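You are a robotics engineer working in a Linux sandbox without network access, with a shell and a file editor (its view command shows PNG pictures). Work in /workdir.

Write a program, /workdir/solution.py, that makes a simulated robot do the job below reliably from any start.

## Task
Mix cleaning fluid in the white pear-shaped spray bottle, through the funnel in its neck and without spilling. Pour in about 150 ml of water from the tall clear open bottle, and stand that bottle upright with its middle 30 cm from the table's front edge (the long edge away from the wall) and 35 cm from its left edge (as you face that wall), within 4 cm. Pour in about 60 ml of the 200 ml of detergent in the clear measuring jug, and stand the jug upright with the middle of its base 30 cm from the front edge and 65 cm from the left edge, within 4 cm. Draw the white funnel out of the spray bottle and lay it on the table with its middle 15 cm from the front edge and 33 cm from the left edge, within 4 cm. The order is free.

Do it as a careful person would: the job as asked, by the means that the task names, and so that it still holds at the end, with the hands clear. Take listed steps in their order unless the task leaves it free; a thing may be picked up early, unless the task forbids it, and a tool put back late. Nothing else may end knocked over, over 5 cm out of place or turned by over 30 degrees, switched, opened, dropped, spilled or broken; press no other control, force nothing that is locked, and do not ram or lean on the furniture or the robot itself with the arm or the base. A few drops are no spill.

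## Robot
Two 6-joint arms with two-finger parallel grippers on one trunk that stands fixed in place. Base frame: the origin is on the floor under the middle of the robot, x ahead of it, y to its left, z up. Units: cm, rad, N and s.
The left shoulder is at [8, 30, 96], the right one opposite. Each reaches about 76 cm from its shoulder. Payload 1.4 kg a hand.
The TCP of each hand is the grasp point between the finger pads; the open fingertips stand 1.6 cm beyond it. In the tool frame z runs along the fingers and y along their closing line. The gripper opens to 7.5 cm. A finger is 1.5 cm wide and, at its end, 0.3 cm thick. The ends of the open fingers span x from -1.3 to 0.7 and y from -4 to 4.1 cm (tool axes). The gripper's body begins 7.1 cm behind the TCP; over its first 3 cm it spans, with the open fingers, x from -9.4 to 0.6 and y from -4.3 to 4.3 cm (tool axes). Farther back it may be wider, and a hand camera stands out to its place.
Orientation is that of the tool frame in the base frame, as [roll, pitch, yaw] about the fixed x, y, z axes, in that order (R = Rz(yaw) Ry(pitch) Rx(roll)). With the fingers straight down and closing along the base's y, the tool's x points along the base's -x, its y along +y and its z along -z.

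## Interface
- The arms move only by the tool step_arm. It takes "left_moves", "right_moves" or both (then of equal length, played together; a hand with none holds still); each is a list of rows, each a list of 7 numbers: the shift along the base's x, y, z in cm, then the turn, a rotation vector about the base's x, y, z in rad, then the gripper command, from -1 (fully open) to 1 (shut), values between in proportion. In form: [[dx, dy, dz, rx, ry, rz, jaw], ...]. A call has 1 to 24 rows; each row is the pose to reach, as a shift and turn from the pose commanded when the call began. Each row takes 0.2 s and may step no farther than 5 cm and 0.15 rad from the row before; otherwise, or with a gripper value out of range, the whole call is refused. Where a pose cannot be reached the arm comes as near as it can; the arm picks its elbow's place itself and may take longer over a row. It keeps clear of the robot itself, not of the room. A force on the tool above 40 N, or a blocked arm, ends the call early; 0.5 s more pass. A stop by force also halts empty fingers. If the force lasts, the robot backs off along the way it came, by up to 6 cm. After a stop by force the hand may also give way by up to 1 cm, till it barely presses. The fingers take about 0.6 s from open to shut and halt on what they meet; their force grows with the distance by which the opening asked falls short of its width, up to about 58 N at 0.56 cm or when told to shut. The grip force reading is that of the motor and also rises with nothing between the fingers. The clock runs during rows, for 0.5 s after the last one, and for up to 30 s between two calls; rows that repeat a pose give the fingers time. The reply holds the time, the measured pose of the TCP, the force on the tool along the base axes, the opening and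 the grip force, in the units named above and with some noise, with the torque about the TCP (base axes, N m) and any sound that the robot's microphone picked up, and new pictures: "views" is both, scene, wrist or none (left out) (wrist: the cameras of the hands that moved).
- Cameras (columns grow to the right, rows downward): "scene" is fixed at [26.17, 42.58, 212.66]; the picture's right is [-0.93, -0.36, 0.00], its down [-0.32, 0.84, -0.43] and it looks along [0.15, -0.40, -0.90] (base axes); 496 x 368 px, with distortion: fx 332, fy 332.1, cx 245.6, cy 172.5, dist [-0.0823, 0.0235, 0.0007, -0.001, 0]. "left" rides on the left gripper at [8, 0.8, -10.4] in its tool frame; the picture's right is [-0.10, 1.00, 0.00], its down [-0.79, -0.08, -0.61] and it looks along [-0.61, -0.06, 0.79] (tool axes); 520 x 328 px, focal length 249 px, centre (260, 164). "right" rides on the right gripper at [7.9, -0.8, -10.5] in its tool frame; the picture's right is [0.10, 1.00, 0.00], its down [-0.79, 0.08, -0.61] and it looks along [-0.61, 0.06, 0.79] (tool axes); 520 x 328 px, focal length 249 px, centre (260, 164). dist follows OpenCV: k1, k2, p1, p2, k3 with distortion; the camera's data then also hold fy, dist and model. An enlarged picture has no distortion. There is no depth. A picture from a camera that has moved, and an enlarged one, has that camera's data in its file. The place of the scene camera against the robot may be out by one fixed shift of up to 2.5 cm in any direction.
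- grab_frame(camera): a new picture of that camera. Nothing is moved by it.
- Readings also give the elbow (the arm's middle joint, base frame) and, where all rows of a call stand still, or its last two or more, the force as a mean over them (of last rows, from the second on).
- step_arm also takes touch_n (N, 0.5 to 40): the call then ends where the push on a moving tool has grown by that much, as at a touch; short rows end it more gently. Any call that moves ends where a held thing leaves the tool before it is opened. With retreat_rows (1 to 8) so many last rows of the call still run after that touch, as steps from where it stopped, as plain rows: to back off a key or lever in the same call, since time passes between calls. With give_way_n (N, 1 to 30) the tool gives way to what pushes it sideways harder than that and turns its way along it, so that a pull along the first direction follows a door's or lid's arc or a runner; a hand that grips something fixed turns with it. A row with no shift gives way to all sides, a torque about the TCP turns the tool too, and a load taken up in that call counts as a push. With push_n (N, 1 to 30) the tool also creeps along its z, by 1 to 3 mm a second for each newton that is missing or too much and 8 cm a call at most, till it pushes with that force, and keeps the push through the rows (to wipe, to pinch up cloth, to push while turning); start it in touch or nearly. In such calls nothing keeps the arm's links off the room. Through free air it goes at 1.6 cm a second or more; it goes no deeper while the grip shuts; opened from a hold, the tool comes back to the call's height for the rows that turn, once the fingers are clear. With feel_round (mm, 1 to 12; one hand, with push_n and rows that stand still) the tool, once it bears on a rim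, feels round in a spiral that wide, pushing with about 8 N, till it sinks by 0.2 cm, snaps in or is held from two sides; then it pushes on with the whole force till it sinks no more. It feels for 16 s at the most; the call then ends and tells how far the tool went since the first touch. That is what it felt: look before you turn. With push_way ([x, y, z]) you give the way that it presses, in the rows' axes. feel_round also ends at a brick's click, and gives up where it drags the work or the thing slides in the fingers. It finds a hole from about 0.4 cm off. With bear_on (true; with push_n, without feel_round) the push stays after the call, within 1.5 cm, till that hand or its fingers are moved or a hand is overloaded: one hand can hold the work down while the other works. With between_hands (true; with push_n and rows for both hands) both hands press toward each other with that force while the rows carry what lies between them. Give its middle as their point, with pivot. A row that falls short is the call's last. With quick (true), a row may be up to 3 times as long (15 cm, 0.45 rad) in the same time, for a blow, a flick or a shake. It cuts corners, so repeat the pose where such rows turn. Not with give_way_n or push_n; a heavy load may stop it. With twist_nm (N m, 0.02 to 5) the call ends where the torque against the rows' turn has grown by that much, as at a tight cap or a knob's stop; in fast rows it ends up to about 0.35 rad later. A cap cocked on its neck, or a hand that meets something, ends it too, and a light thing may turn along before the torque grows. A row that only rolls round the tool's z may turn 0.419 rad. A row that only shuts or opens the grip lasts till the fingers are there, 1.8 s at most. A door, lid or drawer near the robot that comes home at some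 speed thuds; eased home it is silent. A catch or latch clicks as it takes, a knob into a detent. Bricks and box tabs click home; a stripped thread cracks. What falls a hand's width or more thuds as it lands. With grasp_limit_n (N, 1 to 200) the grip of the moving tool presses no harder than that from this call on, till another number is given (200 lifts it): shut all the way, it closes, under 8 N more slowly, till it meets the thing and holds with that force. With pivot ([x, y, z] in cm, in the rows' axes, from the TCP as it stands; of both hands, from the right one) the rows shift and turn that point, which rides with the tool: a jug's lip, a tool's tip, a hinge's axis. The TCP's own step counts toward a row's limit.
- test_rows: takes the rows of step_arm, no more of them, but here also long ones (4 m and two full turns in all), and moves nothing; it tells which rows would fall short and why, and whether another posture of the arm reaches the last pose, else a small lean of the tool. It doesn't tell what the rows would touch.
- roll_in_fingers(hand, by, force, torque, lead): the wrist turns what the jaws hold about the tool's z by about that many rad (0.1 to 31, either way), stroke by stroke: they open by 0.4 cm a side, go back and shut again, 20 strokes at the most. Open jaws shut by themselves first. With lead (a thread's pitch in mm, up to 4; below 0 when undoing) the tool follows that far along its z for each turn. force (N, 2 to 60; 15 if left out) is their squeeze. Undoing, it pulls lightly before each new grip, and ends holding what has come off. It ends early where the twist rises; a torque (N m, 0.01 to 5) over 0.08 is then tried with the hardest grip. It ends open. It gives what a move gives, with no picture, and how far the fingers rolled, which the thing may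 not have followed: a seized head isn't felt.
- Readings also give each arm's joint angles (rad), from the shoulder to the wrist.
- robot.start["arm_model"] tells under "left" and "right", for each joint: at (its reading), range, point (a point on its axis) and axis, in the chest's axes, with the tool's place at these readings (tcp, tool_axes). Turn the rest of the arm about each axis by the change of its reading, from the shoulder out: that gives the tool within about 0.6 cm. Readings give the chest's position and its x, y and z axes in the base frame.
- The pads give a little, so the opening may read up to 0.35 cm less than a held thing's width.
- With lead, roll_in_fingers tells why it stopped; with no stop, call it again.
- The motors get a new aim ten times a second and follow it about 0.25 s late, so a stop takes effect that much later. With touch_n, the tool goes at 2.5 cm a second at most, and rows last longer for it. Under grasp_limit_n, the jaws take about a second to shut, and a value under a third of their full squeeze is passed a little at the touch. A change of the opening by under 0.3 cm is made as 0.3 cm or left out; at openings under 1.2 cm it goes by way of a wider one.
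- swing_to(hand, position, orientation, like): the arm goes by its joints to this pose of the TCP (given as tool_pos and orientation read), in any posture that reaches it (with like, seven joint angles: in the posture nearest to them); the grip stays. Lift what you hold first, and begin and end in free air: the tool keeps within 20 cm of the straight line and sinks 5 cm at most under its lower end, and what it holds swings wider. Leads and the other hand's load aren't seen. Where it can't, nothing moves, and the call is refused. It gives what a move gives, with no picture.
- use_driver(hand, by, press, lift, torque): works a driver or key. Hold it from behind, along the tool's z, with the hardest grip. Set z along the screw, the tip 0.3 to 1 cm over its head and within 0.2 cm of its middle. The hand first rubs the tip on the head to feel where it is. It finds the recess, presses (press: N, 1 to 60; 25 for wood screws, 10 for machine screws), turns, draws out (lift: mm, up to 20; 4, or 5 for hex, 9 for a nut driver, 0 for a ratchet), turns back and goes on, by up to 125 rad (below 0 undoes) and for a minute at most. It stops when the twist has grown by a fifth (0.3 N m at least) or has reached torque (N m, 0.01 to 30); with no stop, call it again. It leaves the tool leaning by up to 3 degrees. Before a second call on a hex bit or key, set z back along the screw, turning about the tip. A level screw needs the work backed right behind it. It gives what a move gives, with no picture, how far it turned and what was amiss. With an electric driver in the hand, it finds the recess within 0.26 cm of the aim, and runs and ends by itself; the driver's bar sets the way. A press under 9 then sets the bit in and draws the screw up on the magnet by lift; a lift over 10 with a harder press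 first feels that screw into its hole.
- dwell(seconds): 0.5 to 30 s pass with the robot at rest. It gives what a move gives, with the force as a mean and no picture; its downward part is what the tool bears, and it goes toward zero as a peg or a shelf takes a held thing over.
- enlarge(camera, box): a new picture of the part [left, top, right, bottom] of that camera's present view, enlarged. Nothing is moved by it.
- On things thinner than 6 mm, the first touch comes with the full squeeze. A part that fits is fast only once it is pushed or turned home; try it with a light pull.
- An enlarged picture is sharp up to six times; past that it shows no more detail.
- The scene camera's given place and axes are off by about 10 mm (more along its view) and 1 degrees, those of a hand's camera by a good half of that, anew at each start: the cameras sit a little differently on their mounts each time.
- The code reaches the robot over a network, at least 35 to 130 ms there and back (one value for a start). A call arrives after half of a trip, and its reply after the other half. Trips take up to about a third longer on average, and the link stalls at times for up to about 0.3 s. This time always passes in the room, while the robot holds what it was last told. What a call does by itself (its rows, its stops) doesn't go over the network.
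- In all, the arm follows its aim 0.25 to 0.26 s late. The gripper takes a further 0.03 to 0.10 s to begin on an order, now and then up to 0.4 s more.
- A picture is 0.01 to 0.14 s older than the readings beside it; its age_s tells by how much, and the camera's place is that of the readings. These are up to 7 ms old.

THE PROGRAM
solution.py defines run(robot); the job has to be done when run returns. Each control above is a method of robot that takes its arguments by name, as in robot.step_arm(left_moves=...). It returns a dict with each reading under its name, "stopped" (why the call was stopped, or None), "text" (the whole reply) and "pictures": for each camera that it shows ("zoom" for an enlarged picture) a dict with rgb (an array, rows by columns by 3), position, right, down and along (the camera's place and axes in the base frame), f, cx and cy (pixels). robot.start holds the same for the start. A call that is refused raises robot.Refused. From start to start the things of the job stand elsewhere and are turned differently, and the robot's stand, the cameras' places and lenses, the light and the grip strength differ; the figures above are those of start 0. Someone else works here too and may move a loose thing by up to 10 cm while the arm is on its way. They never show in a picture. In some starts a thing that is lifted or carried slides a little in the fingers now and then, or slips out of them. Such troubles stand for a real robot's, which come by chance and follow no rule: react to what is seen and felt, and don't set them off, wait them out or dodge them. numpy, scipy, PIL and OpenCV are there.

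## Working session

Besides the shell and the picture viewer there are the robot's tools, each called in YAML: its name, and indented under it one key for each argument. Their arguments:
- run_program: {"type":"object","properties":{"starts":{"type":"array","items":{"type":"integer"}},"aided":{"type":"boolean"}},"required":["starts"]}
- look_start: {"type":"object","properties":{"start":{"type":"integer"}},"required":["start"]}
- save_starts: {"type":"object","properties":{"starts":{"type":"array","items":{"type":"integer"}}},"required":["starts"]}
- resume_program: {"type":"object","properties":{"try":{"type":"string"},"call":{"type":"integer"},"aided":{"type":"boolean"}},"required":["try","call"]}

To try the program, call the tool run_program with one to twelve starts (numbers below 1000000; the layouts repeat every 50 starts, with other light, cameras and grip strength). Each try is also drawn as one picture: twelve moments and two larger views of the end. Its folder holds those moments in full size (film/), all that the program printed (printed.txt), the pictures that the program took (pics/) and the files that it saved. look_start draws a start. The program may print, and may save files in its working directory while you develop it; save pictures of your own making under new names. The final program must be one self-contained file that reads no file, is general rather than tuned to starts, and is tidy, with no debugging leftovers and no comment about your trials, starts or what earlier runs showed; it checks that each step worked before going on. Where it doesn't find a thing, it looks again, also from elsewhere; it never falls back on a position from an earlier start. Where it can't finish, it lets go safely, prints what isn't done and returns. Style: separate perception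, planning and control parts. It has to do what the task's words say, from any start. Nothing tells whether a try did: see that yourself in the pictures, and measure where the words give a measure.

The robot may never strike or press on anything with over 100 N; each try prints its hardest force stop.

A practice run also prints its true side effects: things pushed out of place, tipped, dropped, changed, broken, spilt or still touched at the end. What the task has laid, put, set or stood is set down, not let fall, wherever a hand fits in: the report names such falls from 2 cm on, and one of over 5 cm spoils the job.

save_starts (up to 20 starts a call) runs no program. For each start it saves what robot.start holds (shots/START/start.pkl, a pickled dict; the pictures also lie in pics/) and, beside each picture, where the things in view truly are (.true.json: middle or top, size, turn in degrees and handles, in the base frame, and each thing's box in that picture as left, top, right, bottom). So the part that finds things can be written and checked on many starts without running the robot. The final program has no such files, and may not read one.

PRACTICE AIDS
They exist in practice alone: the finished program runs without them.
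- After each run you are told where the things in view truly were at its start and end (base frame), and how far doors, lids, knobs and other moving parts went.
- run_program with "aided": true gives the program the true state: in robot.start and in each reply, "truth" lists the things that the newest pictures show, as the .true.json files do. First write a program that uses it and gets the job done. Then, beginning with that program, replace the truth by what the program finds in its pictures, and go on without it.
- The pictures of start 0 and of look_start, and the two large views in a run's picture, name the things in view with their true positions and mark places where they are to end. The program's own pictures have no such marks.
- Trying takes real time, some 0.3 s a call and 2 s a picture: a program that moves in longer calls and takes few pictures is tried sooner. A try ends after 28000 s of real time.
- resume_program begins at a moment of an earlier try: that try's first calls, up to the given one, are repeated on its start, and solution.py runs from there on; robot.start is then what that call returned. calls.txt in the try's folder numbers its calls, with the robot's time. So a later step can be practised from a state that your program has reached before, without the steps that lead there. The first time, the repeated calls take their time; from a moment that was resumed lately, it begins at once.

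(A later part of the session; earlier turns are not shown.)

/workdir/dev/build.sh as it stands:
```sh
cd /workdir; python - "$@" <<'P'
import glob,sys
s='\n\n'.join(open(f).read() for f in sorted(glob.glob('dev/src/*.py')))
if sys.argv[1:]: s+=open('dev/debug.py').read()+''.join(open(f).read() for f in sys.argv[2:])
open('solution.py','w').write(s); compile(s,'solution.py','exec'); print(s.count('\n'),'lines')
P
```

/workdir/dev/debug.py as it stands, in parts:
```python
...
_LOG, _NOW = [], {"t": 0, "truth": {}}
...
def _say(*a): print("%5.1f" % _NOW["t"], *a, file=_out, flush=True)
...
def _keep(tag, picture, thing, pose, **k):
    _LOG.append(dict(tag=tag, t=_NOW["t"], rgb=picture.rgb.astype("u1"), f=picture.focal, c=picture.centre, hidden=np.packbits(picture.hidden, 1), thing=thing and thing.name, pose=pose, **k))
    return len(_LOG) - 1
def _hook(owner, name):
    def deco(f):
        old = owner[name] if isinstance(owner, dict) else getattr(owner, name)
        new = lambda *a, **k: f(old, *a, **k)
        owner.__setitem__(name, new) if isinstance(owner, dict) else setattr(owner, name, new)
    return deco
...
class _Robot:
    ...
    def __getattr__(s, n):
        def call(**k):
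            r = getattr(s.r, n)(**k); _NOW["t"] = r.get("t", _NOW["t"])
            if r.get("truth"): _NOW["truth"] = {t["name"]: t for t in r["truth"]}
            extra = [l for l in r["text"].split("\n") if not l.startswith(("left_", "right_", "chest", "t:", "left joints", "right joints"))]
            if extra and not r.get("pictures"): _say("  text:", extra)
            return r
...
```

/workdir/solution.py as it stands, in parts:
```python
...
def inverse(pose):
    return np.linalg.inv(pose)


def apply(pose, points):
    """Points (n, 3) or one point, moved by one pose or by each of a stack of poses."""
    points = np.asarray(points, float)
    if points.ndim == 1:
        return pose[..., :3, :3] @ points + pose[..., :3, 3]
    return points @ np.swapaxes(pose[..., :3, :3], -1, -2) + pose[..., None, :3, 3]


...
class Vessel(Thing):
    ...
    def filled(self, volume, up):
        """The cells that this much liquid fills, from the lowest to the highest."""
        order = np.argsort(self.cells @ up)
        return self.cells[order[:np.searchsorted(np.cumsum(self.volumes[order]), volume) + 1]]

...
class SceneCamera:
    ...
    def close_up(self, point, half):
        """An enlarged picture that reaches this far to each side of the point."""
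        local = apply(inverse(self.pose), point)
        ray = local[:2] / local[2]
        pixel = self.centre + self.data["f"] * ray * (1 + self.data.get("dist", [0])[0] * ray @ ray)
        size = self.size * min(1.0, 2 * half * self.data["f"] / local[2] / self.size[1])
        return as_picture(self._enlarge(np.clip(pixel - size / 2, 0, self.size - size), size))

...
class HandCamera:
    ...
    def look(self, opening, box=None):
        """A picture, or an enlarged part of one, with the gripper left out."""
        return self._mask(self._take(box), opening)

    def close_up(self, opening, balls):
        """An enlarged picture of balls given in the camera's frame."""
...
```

```bash
cd /workdir; cat dev/show.py dev/core.py; cat runs/013_start0/debug.txt | cut -c1-200
```

```text
"""show.py RUN_GLOB ids... : overlays of logged fits -> dev/m.png ; env K scale, N columns, RAW=1 no overlay"""
import sys; sys.path.insert(0,'/workdir/dev')
from core import *
TH={t.name:t for t in(SPRAYER,BARE_SPRAYER,JUG,BOTTLE,FUNNEL)}
def fits(pat): return pickle.load(open(sorted(glob.glob('/workdir/runs/'+pat))[-1]+'/fits.pkl','rb'))
def pic_of(e):
    p=Picture(e['rgb'],e['f'],e['c']); p.hidden=np.unpackbits(e['hidden'],1)[:,:p.rgb.shape[1]].copy(); return p
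if __name__=='__main__':
    L=fits(sys.argv[1]); ids=[int(i) for i in sys.argv[2:]] or range(len(L))
    sheet([draw(pic_of(L[i]),[] if os.environ.get('RAW') else [(TH[L[i]['thing']].outline,L[i]['pose'])]+[(lambda e,x=x:(x,x),L[i]['pose']) for x in L[i].get('extra',[])],1,'#%d %s t%.0f'%(i,L[i]['tag'],L[i]['t'])) for i in ids],int(os.environ.get('N',3)),k=float(os.environ.get('K',1)))
import glob,pickle,json,os
for _f in sorted(glob.glob('/workdir/dev/src/*.py')): exec(compile(open(_f).read(),_f,'exec'))
np.set_printoptions(precision=2,suppress=True,linewidth=200)
def P_(d): return Picture(d['rgb'],d['f'],(d['cx'],d['cy']))
def campose(d):
    T=np.eye(4); U,_,V=np.linalg.svd(np.c_[d['right'],d['down'],d['along']]); T[:3,:3]=U@V; T[:3,3]=d['position']; return T
def truth(s):
    t={}
    for c in ('left','right','scene'): t.update({x['name']:x for x in json.load(open(f'/workdir/shots/{s%50}/pics/000_{c}.true.json'))['things']})
    j=t['measuring jug']; a=j['yaw']*DEG
    return dict(W=shift(*t['water bottle']['centre'][:2],92),S=shift(*t['spray bottle']['centre'][:2],92)@turn(z=t['funnel']['yaw']*DEG+np.pi),
      J=shift(*j['centre'][:2],92)@turn(z=a+np.pi)@shift(1.35),T=np.array(t['brown table']['top']))
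def draw(pic,items,k=1,text='',crop=None):
    im=pic.rgb[:,:,::-1]; im=(np.clip(im/np.percentile(im,99.7),0,1)**.7*255).astype('u1'); im[pic.hidden>0,0]//=2
    im=cv2.resize(im,None,fx=k,fy=k,interpolation=cv2.INTER_CUBIC)
    for (o,T),c in zip(items,[(0,255,0),(0,0,255),(0,255,255),(255,0,255)]*9):
        px=pic.project(apply(T,o(inverse(T)[:3,3])[0]))
        for u in (px+.5)*k-.5:
            if np.abs(u).max()<9999: cv2.circle(im,tuple(int(x) for x in np.rint(u*8)),5,c,-1,cv2.LINE_AA,3)
    if crop:
        c=((px.min(0)+px.max(0))/2*k); im=cv2.getRectSubPix(im,crop,tuple(map(float,c)))
    cv2.putText(im,text,(3,13),0,.45,(0,255,255)); return im
def sheet(ims,n,out='/workdir/dev/m.png',k=1):
    H=max(i.shape[0] for i in ims); W=max(i.shape[1] for i in ims)
    ims=[cv2.copyMakeBorder(i,0,H-i.shape[0],0,W-i.shape[1],0) for i in ims]
    while len(ims)%n: ims.append(ims[0]*0)
    cv2.imwrite(out,cv2.resize(np.vstack([np.hstack(ims[i:i+n]) for i in range(0,len(ims),n)]),None,fx=k,fy=k,interpolation=cv2.INTER_AREA))
def logs(pat):
    for d in sorted(glob.glob('/workdir/runs/'+pat),key=lambda d:(d.split('/')[-1][:3],int(d.split('start')[1].split('_')[0]))):
        if os.path.exists(d+'/log.pkl'): yield int(d.split('start')[1].split('_')[0]),pickle.load(open(d+'/log.pkl','rb'))
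def toolpose(r,h):
    T=np.eye(4); T[:3,:3]=Rotation.from_euler('xyz',r[h+'_orientation']).as_matrix(); T[:3,3]=r[h+'_tool_pos']; return T
  3.4   text: ["left joints allow a turn about the tool's z of: [2.094, -2.094]"]
  3.4 calibrate left q0.98 [-0.96  0.02 -0.12] [ 0.4 -0.3 -0.1]
  7.8   text: ["right joints allow a turn about the tool's z of: [2.094, -2.094]"]
  7.8 calibrate right q0.96 [-0.43 -0.09  1.34] [-0.2  0.  -0. ]
  7.8   scene: spray bottle with the funnel [ 22.07 -47.42] yaw -85 
  7.8   scene: measuring jug [ 17.22 -74.42] yaw 83 
  7.8   scene: water bottle [ 22.62 -24.02] yaw 0 
 13.5   text: ["left joints allow a turn about the tool's z of: [2.094, -2.094]"]
 13.5 sight left water bottle #0 q0.73/0.73 surprise 2.10 bias [-1.84 -0.45  0.8 ] [ 2.4 -4.7 -0.3]
 16.1   text: ["left joints allow a turn about the tool's z of: [2.094, -2.094]"]
 16.1 sight left water bottle #1 q0.73/0.73 surprise 0.18 bias [-1.75 -0.67  0.99] [ 2.6 -4.2 -0.3]
 18.9   text: ["left joints allow a turn about the tool's z of: [2.094, -1.92]"]
 19.7   text: ["left joints allow a turn about the tool's z of: [2.094, -1.92]"]
 19.7 sight left water bottle #2 q0.81/0.81 surprise 0.40 bias [-1.8  -0.41  1.22] [ 2.7 -4.7 -0.3]
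 22.3   text: ["left joints allow a turn about the tool's z of: [2.094, -1.92]"]
 23.1   text: ["left joints allow a turn about the tool's z of: [2.094, -1.92]"]
 24.4   text: ["left joints allow a turn about the tool's z of: [2.094, -1.92]"]
 24.4 shut left water bottle True 5.57 [ 56.8  20.7 105.7] az-10 pitch9 off [-0.03  0.11  0.21] [ 0.3  0.2 -0.1]
 27.2   text: ["left joints allow a turn about the tool's z of: [2.094, -1.92]"]
 28.0   text: ["left joints allow a turn about the tool's z of: [2.094, -1.92]"]
 28.0 held water bottle by left #3 q0.56/0.56 slid 1.06 [-0.02 -0.11  0.87] [ 2.4 -1.1 -0. ] tilt 3.2 true 1
 30.7   text: ["left joints allow a turn about the tool's z of: [2.094, -1.92]"]
 35.3   text: ["right joints allow a turn about the tool's z of: [3.491, -0.349]"]
 38.7   text: ["left joints allow a turn about the tool's z of: [1.222, -2.618]"]
 38.7 sight right spray bottle #4 q0.87/0.81 surprise 2.63 bias [ 0.41 -0.29 -0.82] [-5.3  1.   0.1]
 38.7 held water bottle by right #5 q0.72/0.74 slid 1.40 [-0.17  0.67 -0.79] [-3.4  2.1 -0. ] tilt 41.9 true 42
 45.2   text: ["left joints allow a turn about the tool's z of: [0.698, -3.316]"]
 48.9 held water bottle by right #6 q0.53/0.51 slid 1.44 [-0.02  0.26  0.91] [-2.3 -3.9  0. ] tilt 83.4 true 80
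 52.7   text: ["left joints allow a turn about the tool's z of: [1.222, -2.793]"]
 52.7   move left [ 61.2   8.  117. ] az-15 pitch19 miss [ 0.12 -0.19 -1.22] [0.5 1.2 0.1] load [2.98]
 52.7   weak scene fit spray bottle with the funnel [55.59 -2.63] q0.60 #7
 52.7   weak scene fit spray bottle with the funnel [55.64 -2.64] q0.59 #8
 52.7 sight right spray bottle #9 q0.86/0.83 surprise 0.12 bias [ 0.41 -0.29 -0.55] [-5.7  1.9  0.4]
 52.7 held water bottle by right #10 q0.68/0.70 slid 0.41 [-0.27 -0.15  0.02] [ 0.2  0.5 -0.2] tilt 44.8 true 46
 60.0   text: ["left joints allow a turn about the tool's z of: [0.698, -3.316]"]
 63.6 held water bottle by right #11 q0.44/0.43 slid 1.56 [-0.11  0.65  1.01] [-0.6 -4.1  0.1] tilt 86.3 true 83
 67.6   text: ["left joints allow a turn about the tool's z of: [1.222, -2.793]"]
 67.6   move left [ 61.    8.  117.2] az-15 pitch19 miss [ 0.19 -0.25 -1.27] [0.9 1.2 0. ] load [2.38]
 67.6   weak scene fit spray bottle with the funnel [55.59 -2.64] q0.57 #12
 67.6   weak scene fit spray bottle with the funnel [55.64 -2.66] q0.58 #13
 67.6 sight right spray bottle #14 q0.86/0.80 surprise 0.11 bias [ 0.41 -0.29 -0.4 ] [-5.8  2.3  0.5]
 67.6 held water bottle by right #15 q0.66/0.67 slid 0.37 [0.09 0.11 0.03] [-1.4  0.7  0.1] tilt 44.6 true 46
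 75.1   text: ["left joints allow a turn about the tool's z of: [0.698, -3.316]"]
 78.8 held water bottle by right #16 q0.39/0.38 slid 1.76 [-0.19  0.46  0.96] [ 2.1 -5.  -0. ] tilt 89.1 true 85
 82.9   text: ["left joints allow a turn about the tool's z of: [1.222, -2.793]"]
 82.9   move left [ 61.    7.8 117.2] az-14 pitch20 miss [ 0.2  -0.18 -1.05] [ 0.7  1.  -0.2] load [2.08]
 82.9   weak scene fit spray bottle with the funnel [55.62 -2.63] q0.59 #17
 82.9   weak scene fit spray bottle with the funnel [55.64 -2.64] q0.57 #18
 82.9 sight right spray bottle #19 q0.83/0.81 surprise 0.06 bias [ 0.41 -0.29 -0.33] [-6.   2.5  0.6]
 82.9 held water bottle by right #20 q0.64/0.67 slid 0.10 [-0.05 -0.04  0.04] [-0.   0.2 -0. ] tilt 45.3 true 47
 88.2   text: ["left joints allow a turn about the tool's z of: [1.92, -1.92]"]
 92.4   text: ["right joints allow a turn about the tool's z of: [2.094, -2.094]"]
 94.3   text: ["left joints allow a turn about the tool's z of: [2.094, -1.92]"]
 94.3 held water bottle by left #21 q0.57/0.57 slid 1.12 [0.5  0.14 0.  ] [ 0.5 -2.6  0.3] tilt 2.6 true 3
 96.1   text: ["left joints allow a turn about the tool's z of: [2.094, -1.92]"]
 98.7   text: ["left joints allow a turn about the tool's z of: [2.094, -1.92]"]
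 99.9   text: ["left joints allow a turn about the tool's z of: [2.094, -1.92]"]
102.0   text: ["left joints allow a turn about the tool's z of: [2.094, -1.92]"]
102.0   scene: water bottle [ 30.26 -35.57] yaw -109 MOVED [ 0.28 -0.56  0.  ] [0. 0. 0.]
106.6   text: ["left joints allow a turn about the tool's z of: [2.094, -2.094]"]
108.6   text: ["right joints allow a turn about the tool's z of: [2.094, -2.094]"]
108.6 sight right measuring ju #22 q0.61/0.61 surprise 1.80 bias [-0.44  0.01 -0.94] [-1.8  4.5  1.1]
111.2   text: ["right joints allow a turn about the tool's z of: [2.094, -2.094]"]
112.0   text: ["right joints allow a turn about the tool's z of: [2.094, -2.094]"]
112.0 sight right measuring ju #23 q0.57/0.57 surprise 0.39 bias [-0.16  0.04 -1.24] [-1.   4.6  0.8]
114.2   text: ["right joints allow a turn about the tool's z of: [2.094, -1.92]"]
115.0   text: ["right joints allow a turn about the tool's z of: [2.094, -1.92]"]
116.4   text: ["right joints allow a turn about the tool's z of: [2.094, -1.92]"]
116.4 shut right measuring jug True 0.96 [ 49.8 -39.2 100.7] az-5 pitch19 off [ 0.01 -0.04  0.03] [-0.2 -0.3 -0.1]
119.2   text: ["right joints allow a turn about the tool's z of: [1.92, -2.094]"]
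119.2 TROUBLE the right hand does not see the measuring jug #23 q0.57/0.57
119.2 Traceback (most recent call last):
  File "solution.py", line 1521, in _
    try: old(_Robot(robot))
         ~~~^^^^^^^^^^^^^^^
  File "solution.py", line 1447, in run
    job.pour(JUG)
    ~~~~~~~~^^^^^
  File "solution.py", line 1404, in pour
    self.lift(arm)
    ~~~~~~~~~^^^^^
  File "solution.py", line 1364, in lift
    self.world.sight_held(arm, arm)
    ~~~~~~~~~~~~~~~~~~~~~^^^^^^^^^^
  File "solution.py", line 1465, in <lambda>
    new = lambda *a, **k: f(old, *a, **k)
                          ~^^^^^^^^^^^^^^
  File "solution.py", line 1497, in _
    h = arm.hold; r = old(self, arm, watcher, *a); tr = _NOW["truth"].get(arm.held.name, {})
                      ~~~^^^^^^^^^^^^^^^^^^^^^^^^
  File "solution.py", line 865, in sight_held
    values = self._fit_from(watcher, thing, lambda step: view @ nudge(step, np.zeros(3)) @ seat,
                            [0.8] * 3 + [4 * DEG] * 3, watcher is not arm)
  File "solution.py", line 1465, in <lambda>
    new = lambda *a, **k: f(old, *a, **k)
                          ~^^^^^^^^^^^^^^
  File "solution.py", line 1477, in _
    try: return old(self, arm, thing, *a)
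                ~~~^^^^^^^^^^^^^^^^^^^^^^
  File "solution.py", line 852, in _fit_from
    raise Trouble(f"the {arm.side} hand does not see the {thing.name}")
<run_path>.Trouble: the right hand does not see the measuring jug
```

```bash
cd /workdir && ls -ld --time-style=full-iso runs/* | awk '{print $7,$9}' | cut -c1-8,19-; ls runs/013_start0; wc -l runs/013_start0/calls.txt; ls runs/013_start0/pics | wc -l; du -sh runs; df -h . | tail -1
```

```text
04:09:12 runs/003_start10
04:11:20 runs/004_start0
04:15:53 runs/005_start0
04:22:50 runs/006_start0
04:26:52 runs/007_start12
04:33:47 runs/008_start1
04:34:05 runs/008_start25
04:35:53 runs/009_start7
04:37:56 runs/010_start11
04:37:17 runs/010_start14
04:37:39 runs/010_start15
04:37:17 runs/010_start18
04:37:57 runs/010_start2
04:37:56 runs/010_start20
04:37:37 runs/010_start27
04:37:39 runs/010_start38
04:37:57 runs/010_start4
04:37:39 runs/010_start5
04:37:17 runs/010_start6
04:37:18 runs/010_start9
04:46:42 runs/011_start1
04:46:41 runs/011_start34
04:46:41 runs/011_start4
04:47:46 runs/012_start1
05:01:27 runs/013_start0
calls.txt
debug.txt
film
film.png
fits.pkl
pics
printed.txt
solution.py
115 runs/013_start0/calls.txt
160
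385M	runs
/dev/vda        252G  1.9G   80G   3% /
```

```bash
cd /workdir && python - <<'P'
import re
p='dev/debug.py'; s=open(p).read()
s=s.replace('''"left joints", "right joints"))]''','''"left joints", "right joints")) and l.strip()]''')
open(p,'w').write(s)
P
grep -n "left joints" dev/debug.py runs/013_start0/solution.py | cut -c1-220
cat > dev/x_data.py <<'P'
@_hook(World, "sight_held")
def _(old, self, arm, watcher, *a):
    try: return old(self, arm, watcher, *a)
    except Trouble: return 0.0
@_hook(World, "gauge")
def _(old, self, arm, watcher, expected, spread):
    place = arm.pose @ inverse(arm.hold)
    view = inverse(watcher.pose @ watcher.camera.mount) @ place
    cells = arm.held.filled(expected + 40, place[2, :3])[::50]
    a = _keep("liq", watcher.camera.close_up(7.5, np.c_[apply(view, cells), np.ones(len(cells))]), arm.held, view, place=place, expected=expected, true=_NOW["truth"].get(arm.held.name))
    b = _keep("own", arm.camera.look(arm.opening), arm.held, inverse(arm.hold @ arm.camera.mount), place=place, expected=expected)
    _say("gauge pics", a, b, "expected %.0f" % expected)
    return expected
P
bash dev/build.sh dev dev/x_data.py; cat dev/t_plan.py; timeout 500 python dev/t_plan.py 0 8
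```

```text
dev/debug.py:67:            extra = [l for l in r["text"].split("\n") if not l.startswith(("left_", "right_", "chest", "t:", "left joints", "right joints")) and l.strip()]
1536 lines
import sys,time; sys.path.insert(0,'/workdir/dev')
from core import *
class Fake:
    def __init__(s,st): s.start=pickle.load(open(f'/workdir/shots/{st}/start.pkl','rb'))
def mk(s):
    f=Fake(s); arms=[Arm(f,h) for h in SIDES]; w=World(f,arms); tr=truth(s)
    for a in arms: a.goal=a.sent=a.reading=rest_pose(a.side)
    w.table=standing([*(tr['T'][:2]+[-40.5,60]),0]); w.places={SPRAYER:tr['S'],JUG:tr['J'],BOTTLE:tr['W']}
    w.clutter=place_balls(w.table,np.c_[lattice([30,32.5,35],[-84,-87,-90],[2]),[2.5]*9]); return w,arms
az=lambda p:bearing(p[:3,2])/DEG
if __name__=='__main__':
  for s in range(int(sys.argv[1]),int(sys.argv[2])):
    w,arms=mk(s); G={BOTTLE:apply(w.table,(30,-35,0)),JUG:apply(w.table,(30,-65,0)),FUNNEL:apply(w.table,(15,-33,0))}; t0=time.time(); o='%2d'%s
    try:
        for v,kept in((BOTTLE,150),(JUG,140)):
            for k in range(4):
                g=list(pouring_grips(w,v,kept,G[v])); ch=list(pick_choices(w,v,g))
                if v is JUG and min([c.cost for c in ch]+[99])>3+min(x[2] for x in g): ch+=list(turn_choices(w,g))
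                c=cheapest(ch,v.name)
                if c.target is None: break
                o+=' | turn %s %.1f %d>%d'%(c.arm.side[0],c.cost,bearing(-c.place[:3,0])/DEG,bearing(-c.target[:3,0])/DEG); w.places[v]=c.target
            d,cp=plan_pour(w,c.arm,v,c.grip,kept); p,cq=plan_put(w,c.arm,v,c.grip,G[v])
            o+=' | %s %s az%d %.1f pour%d/%d %.1f put%d %.1f'%(v.name[0],c.arm.side[0],az(c.place@c.grip.way[-1]),c.cost-cp-cq,*np.round(wrap(d)/DEG),cp,az(p@c.grip.way[-1]),cq); w.places[v]=p
        c=cheapest(funnel_choices(w,G[FUNNEL]),'funnel'); p,cq=plan_put(w,c.arm,FUNNEL,c.grip,G[FUNNEL])
        o+=' | F %s %.1f az%d lean%d put %.1f'%(c.arm.side[0],c.cost-cq,az(c.place@c.grip.way[-1]),c.target/DEG,cq)
    except (Trouble,ValueError) as e: o+=' !! '+str(e)
    print(o,'%.0fs'%(time.time()-t0))
 0 | w l az-10 0.0 pour-104/-18 1.7 put-30 0.0 | m r az-6 0.0 pour112/-12 2.3 put10 0.0 | F r 0.6 az43 lean8 put 0.1 1s
 1 | w l az-5 0.0 pour-104/-18 1.6 put-30 0.0 | m r az-10 0.1 pour-56/12 2.7 put39 0.1 | F l 1.1 az-18 lean8 put 0.1 1s
 2 | w l az-14 0.0 pour40/12 3.3 put-39 0.1 | turn r 6.3 171>-120 | m r az-30 0.1 pour104/-12 2.7 put10 0.0 | F r 3.7 az0 lean24 put 0.2 3s
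 3 | w l az-10 0.0 pour-104/-18 1.6 put-40 0.1 | m r az-22 0.1 pour-48/12 2.8 put30 0.1 | F r 0.9 az21 lean8 put 0.0 1s
 4 | w l az-10 0.0 pour-96/-18 1.6 put-30 0.0 | m r az6 0.0 pour-48/12 2.7 put39 0.1 | F r 0.6 az28 lean8 put 0.0 1s
 5 | w l az-24 0.0 pour-88/-24 1.6 put-20 0.0 | turn r 4.3 8>-60 | m r az29 0.1 pour96/0 0.8 put10 0.0 | F r 0.0 az30 lean0 put 0.1 2s
 6 | w r az44 0.0 pour-72/-18 2.6 put0 1.5 | m r az42 0.3 pour96/-6 1.0 put0 0.0 | F r 0.4 az-10 lean8 put 0.0 1s
 7 | w l az-14 0.0 pour48/18 3.0 put-29 0.0 | m r az-1 0.0 pour-56/12 2.7 put49 0.3 | F r 1.6 az32 lean8 put 0.0 1s
```

run_program:
  starts: [1,2,5,6]
  aided: true

```text
start 1: the program ran to its end; ended at 253 s after 227 calls; force stops 0; side effects: none; picture: runs/014_start1/film.png
truly, at the start (base frame, cm): water bottle middle [53.9, 24.0, 103.4], turned 62.0 degrees; spray bottle middle [55.0, -1.5, 100.2], turned 12.0 degrees; brown table top [74.5, -15.0, 92.0], turned -90.0 degrees; measuring jug middle [56.3, -32.2, 99.2], turned 80.0 degrees; funnel middle [54.1, -1.7, 109.4], turned 12.0 degrees; spray head middle [65.3, -42.0, 93.5], turned to -0.0 degrees (shut 0.0, open 360.0)
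truly, at the end (base frame, cm): water bottle middle [64.4, 9.8, 103.4], turned 37.0 degrees; spray bottle middle [55.2, -1.5, 100.2], turned 14.0 degrees; brown table top [74.5, -15.0, 92.0], turned -90.0 degrees; measuring jug middle [64.1, -18.2, 99.2], turned 112.0 degrees; funnel middle [49.7, 11.0, 94.1], turned -46.0 degrees; spray head middle [65.3, -42.0, 93.5], turned to -0.0 degrees (shut 0.0, open 360.0); spray head collar middle [68.1, -39.6, 93.8], turned 130.0 degrees; spray nozzle middle [67.7, -46.2, 93.0], turned to 90.0 degrees (shut 0.0, open 180.0)
truly, parts that move: spray head turns from 0 (shut) to 360 (open) degrees: -0 at the start, -0 to -0 on the way, -0 at the end; spray nozzle turns from 0 (shut) to 180 (open) degrees: 90 at the start, 90 to 90 on the way, 90 at the end; spray head trigger turns from 0 (shut) to 20 (open) degrees: -0 at the start, -0 to -0 on the way, -0 at the end; dip tube turns from 0 (shut) to 60 (open) degrees: 0 at the start, 0 to 0 on the way, 0 at the end; dip tube turns from 0 (shut) to 60 (open) degrees: -0.4 at the start, -0.4 to -0.4 on the way, -0.4 at the end; dip tube turns from 0 (shut) to 60 (open) degrees: -0.6 at the start, -0.6 to -0.6 on the way, -0.6 at the end; dip tube turns from 0 (shut) to 60 (open) degrees: -0 at the start, -0 to -0 on the way, -0 at the end; dip tube turns from 0 (shut) to 60 (open) degrees: -0.6 at the start, -0.6 to -0.6 on the way, -0.6 at the end

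start 2: the program ran to its end; ended at 231 s after 199 calls; force stops 0; side effects: none; picture: runs/014_start2/film.png
truly, at the start (base frame, cm): water bottle middle [57.8, 16.1, 103.4], turned 61.0 degrees; spray bottle middle [59.6, -2.3, 100.2], turned -82.0 degrees; brown table top [74.5, -15.0, 92.0], turned -90.0 degrees; measuring jug middle [51.4, -32.3, 99.2], turned 171.0 degrees; funnel middle [59.5, -1.4, 109.4], turned -81.0 degrees; spray head middle [65.3, -42.0, 93.5], turned to -0.0 degrees (shut 0.0, open 360.0); spray nozzle middle [67.7, -46.2, 93.0], turned to 90.0 degrees (shut 0.0, open 180.0)
truly, at the end (base frame, cm): water bottle middle [64.6, 9.0, 103.4], turned 26.0 degrees; spray bottle middle [59.6, -2.3, 100.2], turned -82.0 degrees; brown table top [74.5, -15.0, 92.0], turned -90.0 degrees; measuring jug middle [64.0, -23.1, 99.2], turned -82.0 degrees; funnel middle [59.5, -1.4, 109.4], turned -82.0 degrees; spray head collar middle [68.1, -39.6, 93.8], turned 130.0 degrees; spray head middle [65.3, -42.0, 93.5], turned to -0.0 degrees (shut 0.0, open 360.0); dip tube middle [72.4, -36.2, 94.1], turned to -0.4 degrees (shut 0.0, open 60.0); dip tube middle [74.3, -35.0, 94.0], turned to 0.0 degrees (shut 0.0, open 60.0); spray head trigger middle [69.6, -43.3, 93.4], turned to -0.0 degrees (shut 0.0, open 20.0); dip tube middle [76.4, -34.3, 93.8], turned to -0.6 degrees (shut 0.0, open 60.0); spray nozzle middle [67.7, -46.2, 93.0], turned to 90.0 degrees (shut 0.0, open 180.0); dip tube middle [78.6, -34.1, 93.5], turned to -0.0 degrees (shut 0.0, open 60.0); dip tube middle [80.9, -34.4, 93.2], turned to -0.6 degrees (shut 0.0, open 60.0); dip tube middle [83.3, -35.1, 92.8], turned to -0.0 degrees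 (shut 0.0, open 60.0); bottle cap middle [85.0, -13.4, 93.6], turned -90.0 degrees
truly, parts that move: spray head turns from 0 (shut) to 360 (open) degrees: -0 at the start, -0 to -0 on the way, -0 at the end; spray nozzle turns from 0 (shut) to 180 (open) degrees: 90 at the start, 90 to 90 on the way, 90 at the end; spray head trigger turns from 0 (shut) to 20 (open) degrees: -0 at the start, -0 to -0 on the way, -0 at the end; dip tube turns from 0 (shut) to 60 (open) degrees: -0 at the start, -0.4 to -0 on the way, -0 at the end; dip tube turns from 0 (shut) to 60 (open) degrees: -0.4 at the start, -0.4 to -0.4 on the way, -0.4 at the end; dip tube turns from 0 (shut) to 60 (open) degrees: 0 at the start, 0 to 0 on the way, 0 at the end; dip tube turns from 0 (shut) to 60 (open) degrees: -0.6 at the start, -0.6 to -0.6 on the way, -0.6 at the end; dip tube turns from 0 (shut) to 60 (open) degrees: -0 at the start, -0 to -0 on the way, -0 at the end
CRASH oal(FUNNEL)), "draw the funnel"), SPRAYER)
                                       ~~~~~~~~^^^^^^^^^^^^^^^^^^^^^^^^^^^^^^^^^^^^^^^^^^^^^^^^^^^^^^^^^^^^^
  File "solution.py", line 1064, in cheapest
    raise Trouble(f"no arm has room to {what}")
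<run_path>.Trouble: no arm has room to draw the funnel

start 5: the program ran to its end; ended at 264 s after 233 calls; force stops 0; side effects: none; picture: runs/014_start5/film.png
truly, at the start (base frame, cm): water bottle middle [47.1, 12.0, 103.4], turned 110.0 degrees; spray bottle middle [45.5, -2.4, 100.2], turned -10.0 degrees; brown table top [69.5, -15.0, 92.0], turned -90.0 degrees; measuring jug middle [51.9, -22.2, 99.2], turned 8.0 degrees; funnel middle [44.6, -2.2, 109.4], turned -10.0 degrees; spray head middle [60.3, -42.0, 93.5], turned to -0.0 degrees (shut 0.0, open 360.0); spray head collar middle [63.1, -39.6, 93.8], turned 130.0 degrees; spray head trigger middle [64.6, -43.3, 93.4], turned to -0.0 degrees (shut 0.0, open 20.0)
truly, at the end (base frame, cm): water bottle middle [59.5, 10.0, 103.4], turned 115.0 degrees; spray bottle middle [46.2, -3.3, 100.2], turned -3.0 degrees; brown table top [69.5, -15.0, 92.0], turned -90.0 degrees; measuring jug middle [60.2, -21.6, 99.2], turned -84.0 degrees; funnel middle [45.4, 12.0, 94.2], turned 32.0 degrees; spray head middle [60.3, -42.0, 93.5], turned to -0.0 degrees (shut 0.0, open 360.0); spray head collar middle [63.1, -39.6, 93.8], turned 130.0 degrees; spray head trigger middle [64.6, -43.3, 93.4], turned to -0.0 degrees (shut 0.0, open 20.0)
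truly, parts that move: spray head turns from 0 (shut) to 360 (open) degrees: -0 at the start, -0 to -0 on the way, -0 at the end; spray head trigger turns from 0 (shut) to 20 (open) degrees: -0 at the start, -0 to -0 on the way, -0 at the end; spray nozzle turns from 0 (shut) to 180 (open) degrees: 90 at the start, 90 to 90 on the way, 90 at the end; dip tube turns from 0 (shut) to 60 (open) degrees: -0.3 at the start, -0.4 to -0.3 on the way, -0.4 at the end; dip tube turns from 0 (shut) to 60 (open) degrees: -0.6 at the start, -0.6 to -0.6 on the way, -0.6 at the end; dip tube turns from 0 (shut) to 60 (open) degrees: -0.3 at the start, -0.3 to -0.3 on the way, -0.3 at the end

start 6: the program ran to its end; ended at 112 s after 112 calls; force stops 0; side effects: none; picture: runs/014_start6/film.png
truly, at the start (base frame, cm): water bottle middle [54.6, 15.3, 103.4], turned -40.0 degrees; spray bottle middle [57.2, -12.5, 100.2], turned 179.0 degrees; brown table top [74.5, -25.0, 92.0], turned -90.0 degrees; measuring jug middle [48.8, -30.8, 99.2], turned -48.0 degrees; funnel middle [58.1, -12.5, 109.4], turned 180.0 degrees; spray head middle [65.3, -52.0, 93.5], turned to -0.0 degrees (shut 0.0, open 360.0)
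truly, at the end (base frame, cm): water bottle middle [63.4, 1.1, 103.4], turned -87.0 degrees; spray bottle middle [57.2, -12.5, 100.2], turned 179.0 degrees; brown table top [74.5, -25.0, 92.0], turned -90.0 degrees; measuring jug middle [48.8, -30.8, 99.2], turned -48.0 degrees; funnel middle [58.1, -12.5, 109.4], turned 179.0 degrees; spray head middle [65.3, -52.0, 93.5], turned to -0.0 degrees (shut 0.0, open 360.0); spray head collar middle [68.1, -49.6, 93.8], turned 130.0 degrees; spray head trigger middle [69.6, -53.3, 93.4], turned to -0.0 degrees (shut 0.0, open 20.0); bottle cap middle [85.0, -23.4, 93.6], turned -90.0 degrees
truly, parts that move: spray head turns from 0 (shut) to 360 (open) degrees: -0 at the start, -0 to -0 on the way, -0 at the end; spray head trigger turns from 0 (shut) to 20 (open) degrees: -0 at the start, -0 to -0 on the way, -0 at the end
CRASH e "solution.py", line 1477, in _
    try: return old(self, arm, thing, *a)
                ~~~^^^^^^^^^^^^^^^^^^^^^^
  File "solution.py", line 852, in _fit_from
    raise Trouble(f"the {arm.side} hand does not see the {thing.name}")
<run_path>.Trouble: the right hand does not see the measuring jug
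```

```bash
cd /workdir; grep -v "weak scene" runs/014_start1/debug.txt | cut -c1-150
```

```text
  3.4 calibrate left q0.98 [-0.02 -0.02  0.4 ] [0.2 0.4 0.1]
  7.8 calibrate right q0.95 [-0.41  0.22  1.31] [-0.5 -0.   0.2]
  7.8   scene: spray bottle with the funnel [ 21.   -46.05] yaw -166 
  7.8   scene: measuring jug [ 21.98 -77.94] yaw -99 
  7.8   scene: water bottle [ 19.89 -20.6 ] yaw 0 
 13.5 sight left water bottle #0 q0.68/0.68 surprise 3.49 bias [-1.61  0.93 -0.38] [2.1 4.6 0.2]
 16.3 sight left water bottle #1 q0.73/0.73 surprise 0.14 bias [-1.51  0.97 -0.36] [2.3 5.  0.3]
 20.0 sight left water bottle #2 q0.80/0.80 surprise 0.79 bias [-1.12  0.83 -0.89] [2.3 4.1 0.3]
 22.3 sight left water bottle #3 q0.79/0.79 surprise 0.20 bias [-1.11  0.7  -1.11] [2.2 3.6 0.2]
 27.1 shut left water bottle True 5.64 [ 53.   24.8 105.4] az-4 pitch10 off [-0.02  0.03 -0.1 ] [-0.2 -0.2 -0.1]
 29.9 held water bottle by left #4 q0.57/0.57 slid 0.20 [ 0.04  0.07 -0.1 ] [0.4 0.  0. ] tilt 0.5 true 0
 40.1 sight right spray bottle #5 q0.79/0.80 surprise 1.02 bias [-1.25  0.66 -0.05] [-0.6  1.6  0.5]
 40.1 held water bottle by right #6 q0.82/0.84 slid 0.69 [ 0.15 -0.1   0.33] [-0.2 -1.9  0.1] tilt 45.9 true 45
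 40.1 gauge pics 7 8 expected 300
 50.2 held water bottle by right #9 q0.81/0.83 slid 0.81 [ 0.36 -0.42 -0.15] [1.2 1.  0.1] tilt 79.5 true 80
 53.9   move left [ 56.2   9.4 119. ] az-12 pitch16 miss [ 0.29 -0.38 -0.95] [ 0.9  1.2 -0.3] load [2.98]
 53.9 sight right spray bottle #10 q0.79/0.81 surprise 0.18 bias [-1.26  0.63 -0.05] [-0.7  1.9  0.8]
 53.9 held water bottle by right #11 q0.76/0.78 slid 0.23 [-0.18  0.04 -0.07] [ 0.1  0.1 -0. ] tilt 45.7 true 45
 53.9 gauge pics 12 13 expected 240
 64.2 held water bottle by right #14 q0.81/0.77 slid 2.22 [0.06 0.33 1.19] [-6.4 -4.7  0. ] tilt 85.0 true 83
 68.2   move left [ 56.3   9.6 119.1] az-12 pitch16 miss [ 0.23 -0.4  -0.92] [ 1.2  1.  -0. ] load [2.38]
 68.2 sight right spray bottle #15 q0.79/0.80 surprise 0.13 bias [-1.29  0.66 -0.09] [-0.7  2.   0.9]
 68.2 held water bottle by right #16 q0.76/0.79 slid 0.10 [-0.01 -0.05 -0.06] [-0.1  0.1  0. ] tilt 46.0 true 46
 68.2 gauge pics 17 18 expected 180
 78.5 held water bottle by right #19 q0.81/0.84 slid 0.73 [ 0.43 -0.36  0.02] [1.  0.6 0.1] tilt 83.9 true 84
 82.5 sight right spray bottle #20 q0.80/0.81 surprise 0.08 bias [-1.31  0.69 -0.1 ] [-0.7  2.1  0.9]
 82.5 held water bottle by right #21 q0.78/0.79 slid 0.08 [-0.01  0.04 -0.03] [-0.1 -0.2  0. ] tilt 46.0 true 46
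 82.5 gauge pics 22 23 expected 150
 92.5 held water bottle by left #24 q0.58/0.58 slid 0.54 [ 0.06 -0.01 -0.35] [0.5 1.8 0. ] tilt 2.1 true 1
100.2   scene: water bottle [ 30.45 -34.76] yaw -120 MOVED [0.45 0.24 0.  ] [0. 0. 0.]
108.3 sight right measuring ju #25 q0.57/0.57 surprise 0.66 bias [-1.88  0.96 -0.21] [0.6 1.  0.8]
112.4 sight right measuring ju #26 q0.54/0.54 surprise 0.71 bias [-1.31  1.15 -0.18] [0.6 0.9 1.2]
114.8 sight right measuring ju #27 q0.58/0.58 surprise 0.36 bias [-1.62  1.03 -0.25] [1.1 0.2 0.6]
119.5 shut right measuring jug True 0.97 [ 55.9 -23.  100.7] az-8 pitch20 off [0.17 0.01 0.02] [-0.3 -0.1 -0.2]
122.3   move right [ 57.5 -23.9 104.4] az-9 pitch19 miss [ 0.12 -0.11 -0.96] [-0.7  0.6  0.1] load [3.73]
123.1 TROUBLE the right hand does not see the measuring jug #27 q0.58/0.58
143.0 sight left spray bottle #29 q0.66/0.72 surprise 2.87 bias [-0.68  0.65 -0.47] [0.  1.1 0.6]
143.0 held measuring jug by left #30 q0.55/0.53 slid 1.21 [-0.41 -0.34 -0.28] [ 2.7 -1.5  5.1] tilt 45.5 true 45
143.0 gauge pics 31 32 expected 200
152.7 TROUBLE the left hand does not see the measuring jug #30 q0.55/0.53
155.8 sight left spray bottle #34 q0.71/0.77 surprise 0.10 bias [-0.69  0.67 -0.57] [-0.   1.2  0.6]
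155.8 held measuring jug by left #35 q0.55/0.56 slid 0.71 [-0.23  0.11  0.03] [ 2.5 -0.1  1.1] tilt 44.8 true 45
155.8 gauge pics 36 37 expected 176
165.2 TROUBLE the left hand does not see the measuring jug #35 q0.55/0.56
168.4 sight left spray bottle #39 q0.69/0.75 surprise 0.09 bias [-0.66  0.63 -0.59] [0.  1.3 0.6]
168.4 held measuring jug by left #40 q0.55/0.54 slid 0.10 [-0.03 -0.02 -0.01] [-0.3  0.2  0.1] tilt 44.9 true 45
168.4 gauge pics 41 42 expected 152
173.7   move right [ 45.5   5.6 132.2] az61 pitch-10 miss [-0.51 -0.1   0.81] [ 0.3 -1.2 -0.2] load [3.13]
177.4 TROUBLE the left hand does not see the measuring jug #40 q0.55/0.54
180.7 sight left spray bottle #44 q0.69/0.75 surprise 0.06 bias [-0.66  0.63 -0.6 ] [0.1 1.4 0.6]
180.7 held measuring jug by left #45 q0.54/0.53 slid 0.07 [ 0.01  0.04 -0.06] [ 0.1 -0.3 -0.1] tilt 45.1 true 45
180.7 gauge pics 46 47 expected 140
199.7 TROUBLE the right hand does not see the measuring jug #45 q0.54/0.53
201.4   move right [ 60.4 -11.  102.1] az24 pitch15 miss [-0.1   0.09  0.99] [ 0.1 -0.9 -0.2] load [3.13]
209.2   scene: measuring jug [ 30.59 -63.94] yaw -68 MOVED [0.59 1.06 0.  ] [0.  0.  1.8]
217.1 sight left spray bottle #49 q0.61/0.61 surprise 2.47 bias [-1.58  1.13 -1.08] [3.1 2.  0.5]
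219.9 sight left spray bottle #50 q0.65/0.65 surprise 0.23 bias [-1.46  0.96 -1.01] [4.  2.4 0.5]
223.5 sight left spray bottle #51 q0.67/0.67 surprise 0.48 bias [-1.3   1.11 -1.31] [3.2 3.6 0.1]
225.9 sight left spray bottle #52 q0.66/0.66 surprise 0.23 bias [-1.14  1.34 -1.41] [ 3.1  3.6 -0.2]
231.7 shut left funnel True 0.47 [ 54.9   3.4 114.4] az-17 pitch25 off [-0.08  0.47  0.72] [ 1.6  0.6 -0.5]
234.3   move left [ 54.7   3.  121.6] az-18 pitch13 miss [ 0.44 -0.25 -1.03] [ 0.4  1.1 -0.1] load [0.2]
234.3 held funnel by left #53 q0.83/0.83 slid 0.69 [ 0.12 -0.31 -0.26] [ 3.7 -3.  -0.8] tilt 7.6 true 6
239.9 held funnel by left #54 q0.70/0.70 slid 0.20 [-0.16  0.07 -0.08] [ 1.3  0.1 -1.9] tilt 66.0 true 67
```

View /workdir/runs/014_start1/film.png

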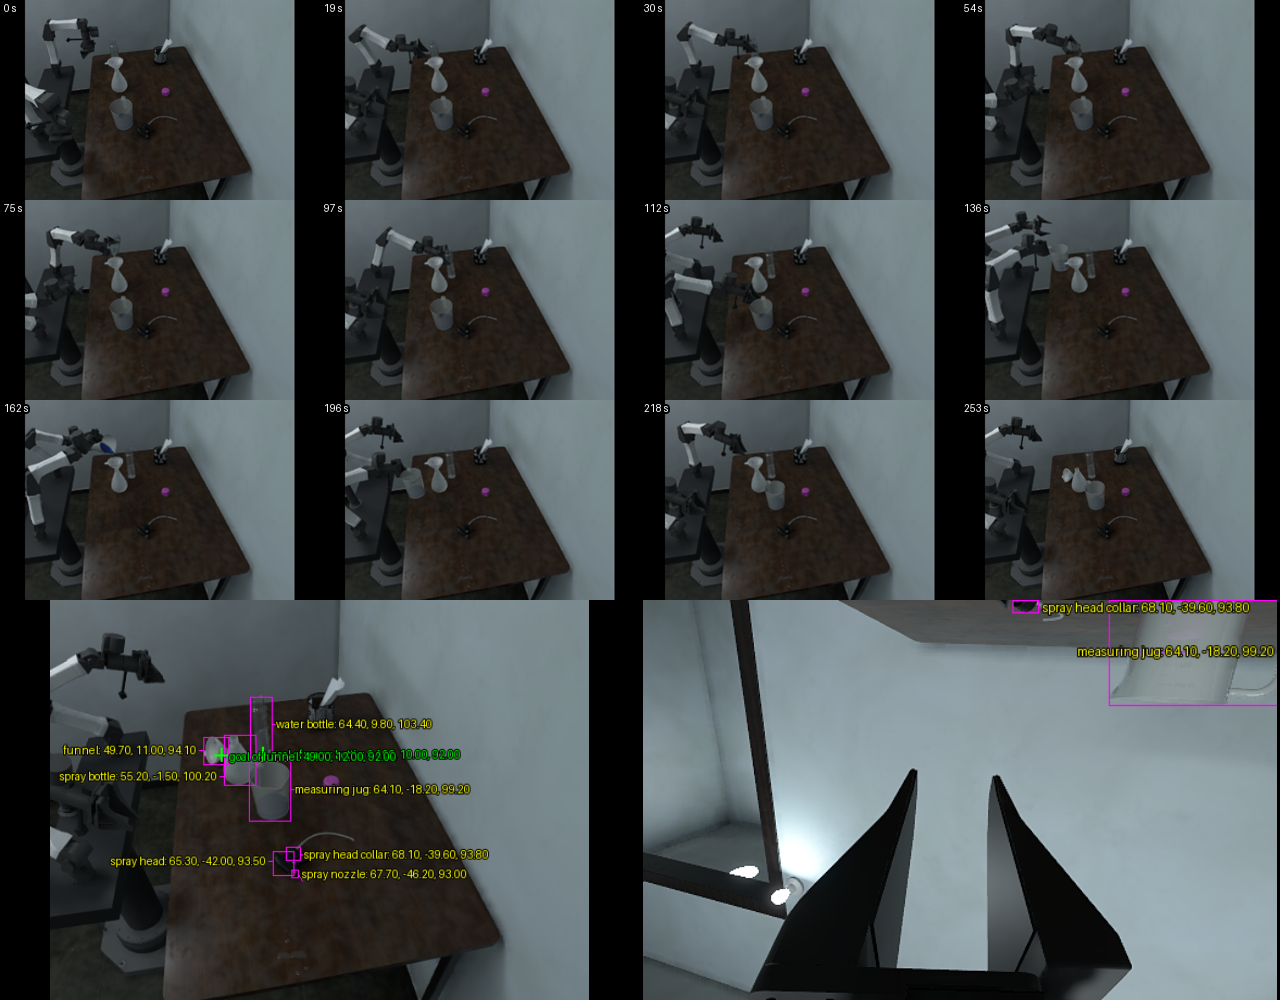

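```bash
cd /workdir && RAW=1 N=3 python dev/show.py '014_start1' 7 12 22 31 36 46 8 23 32
```

```text
(no output)
```

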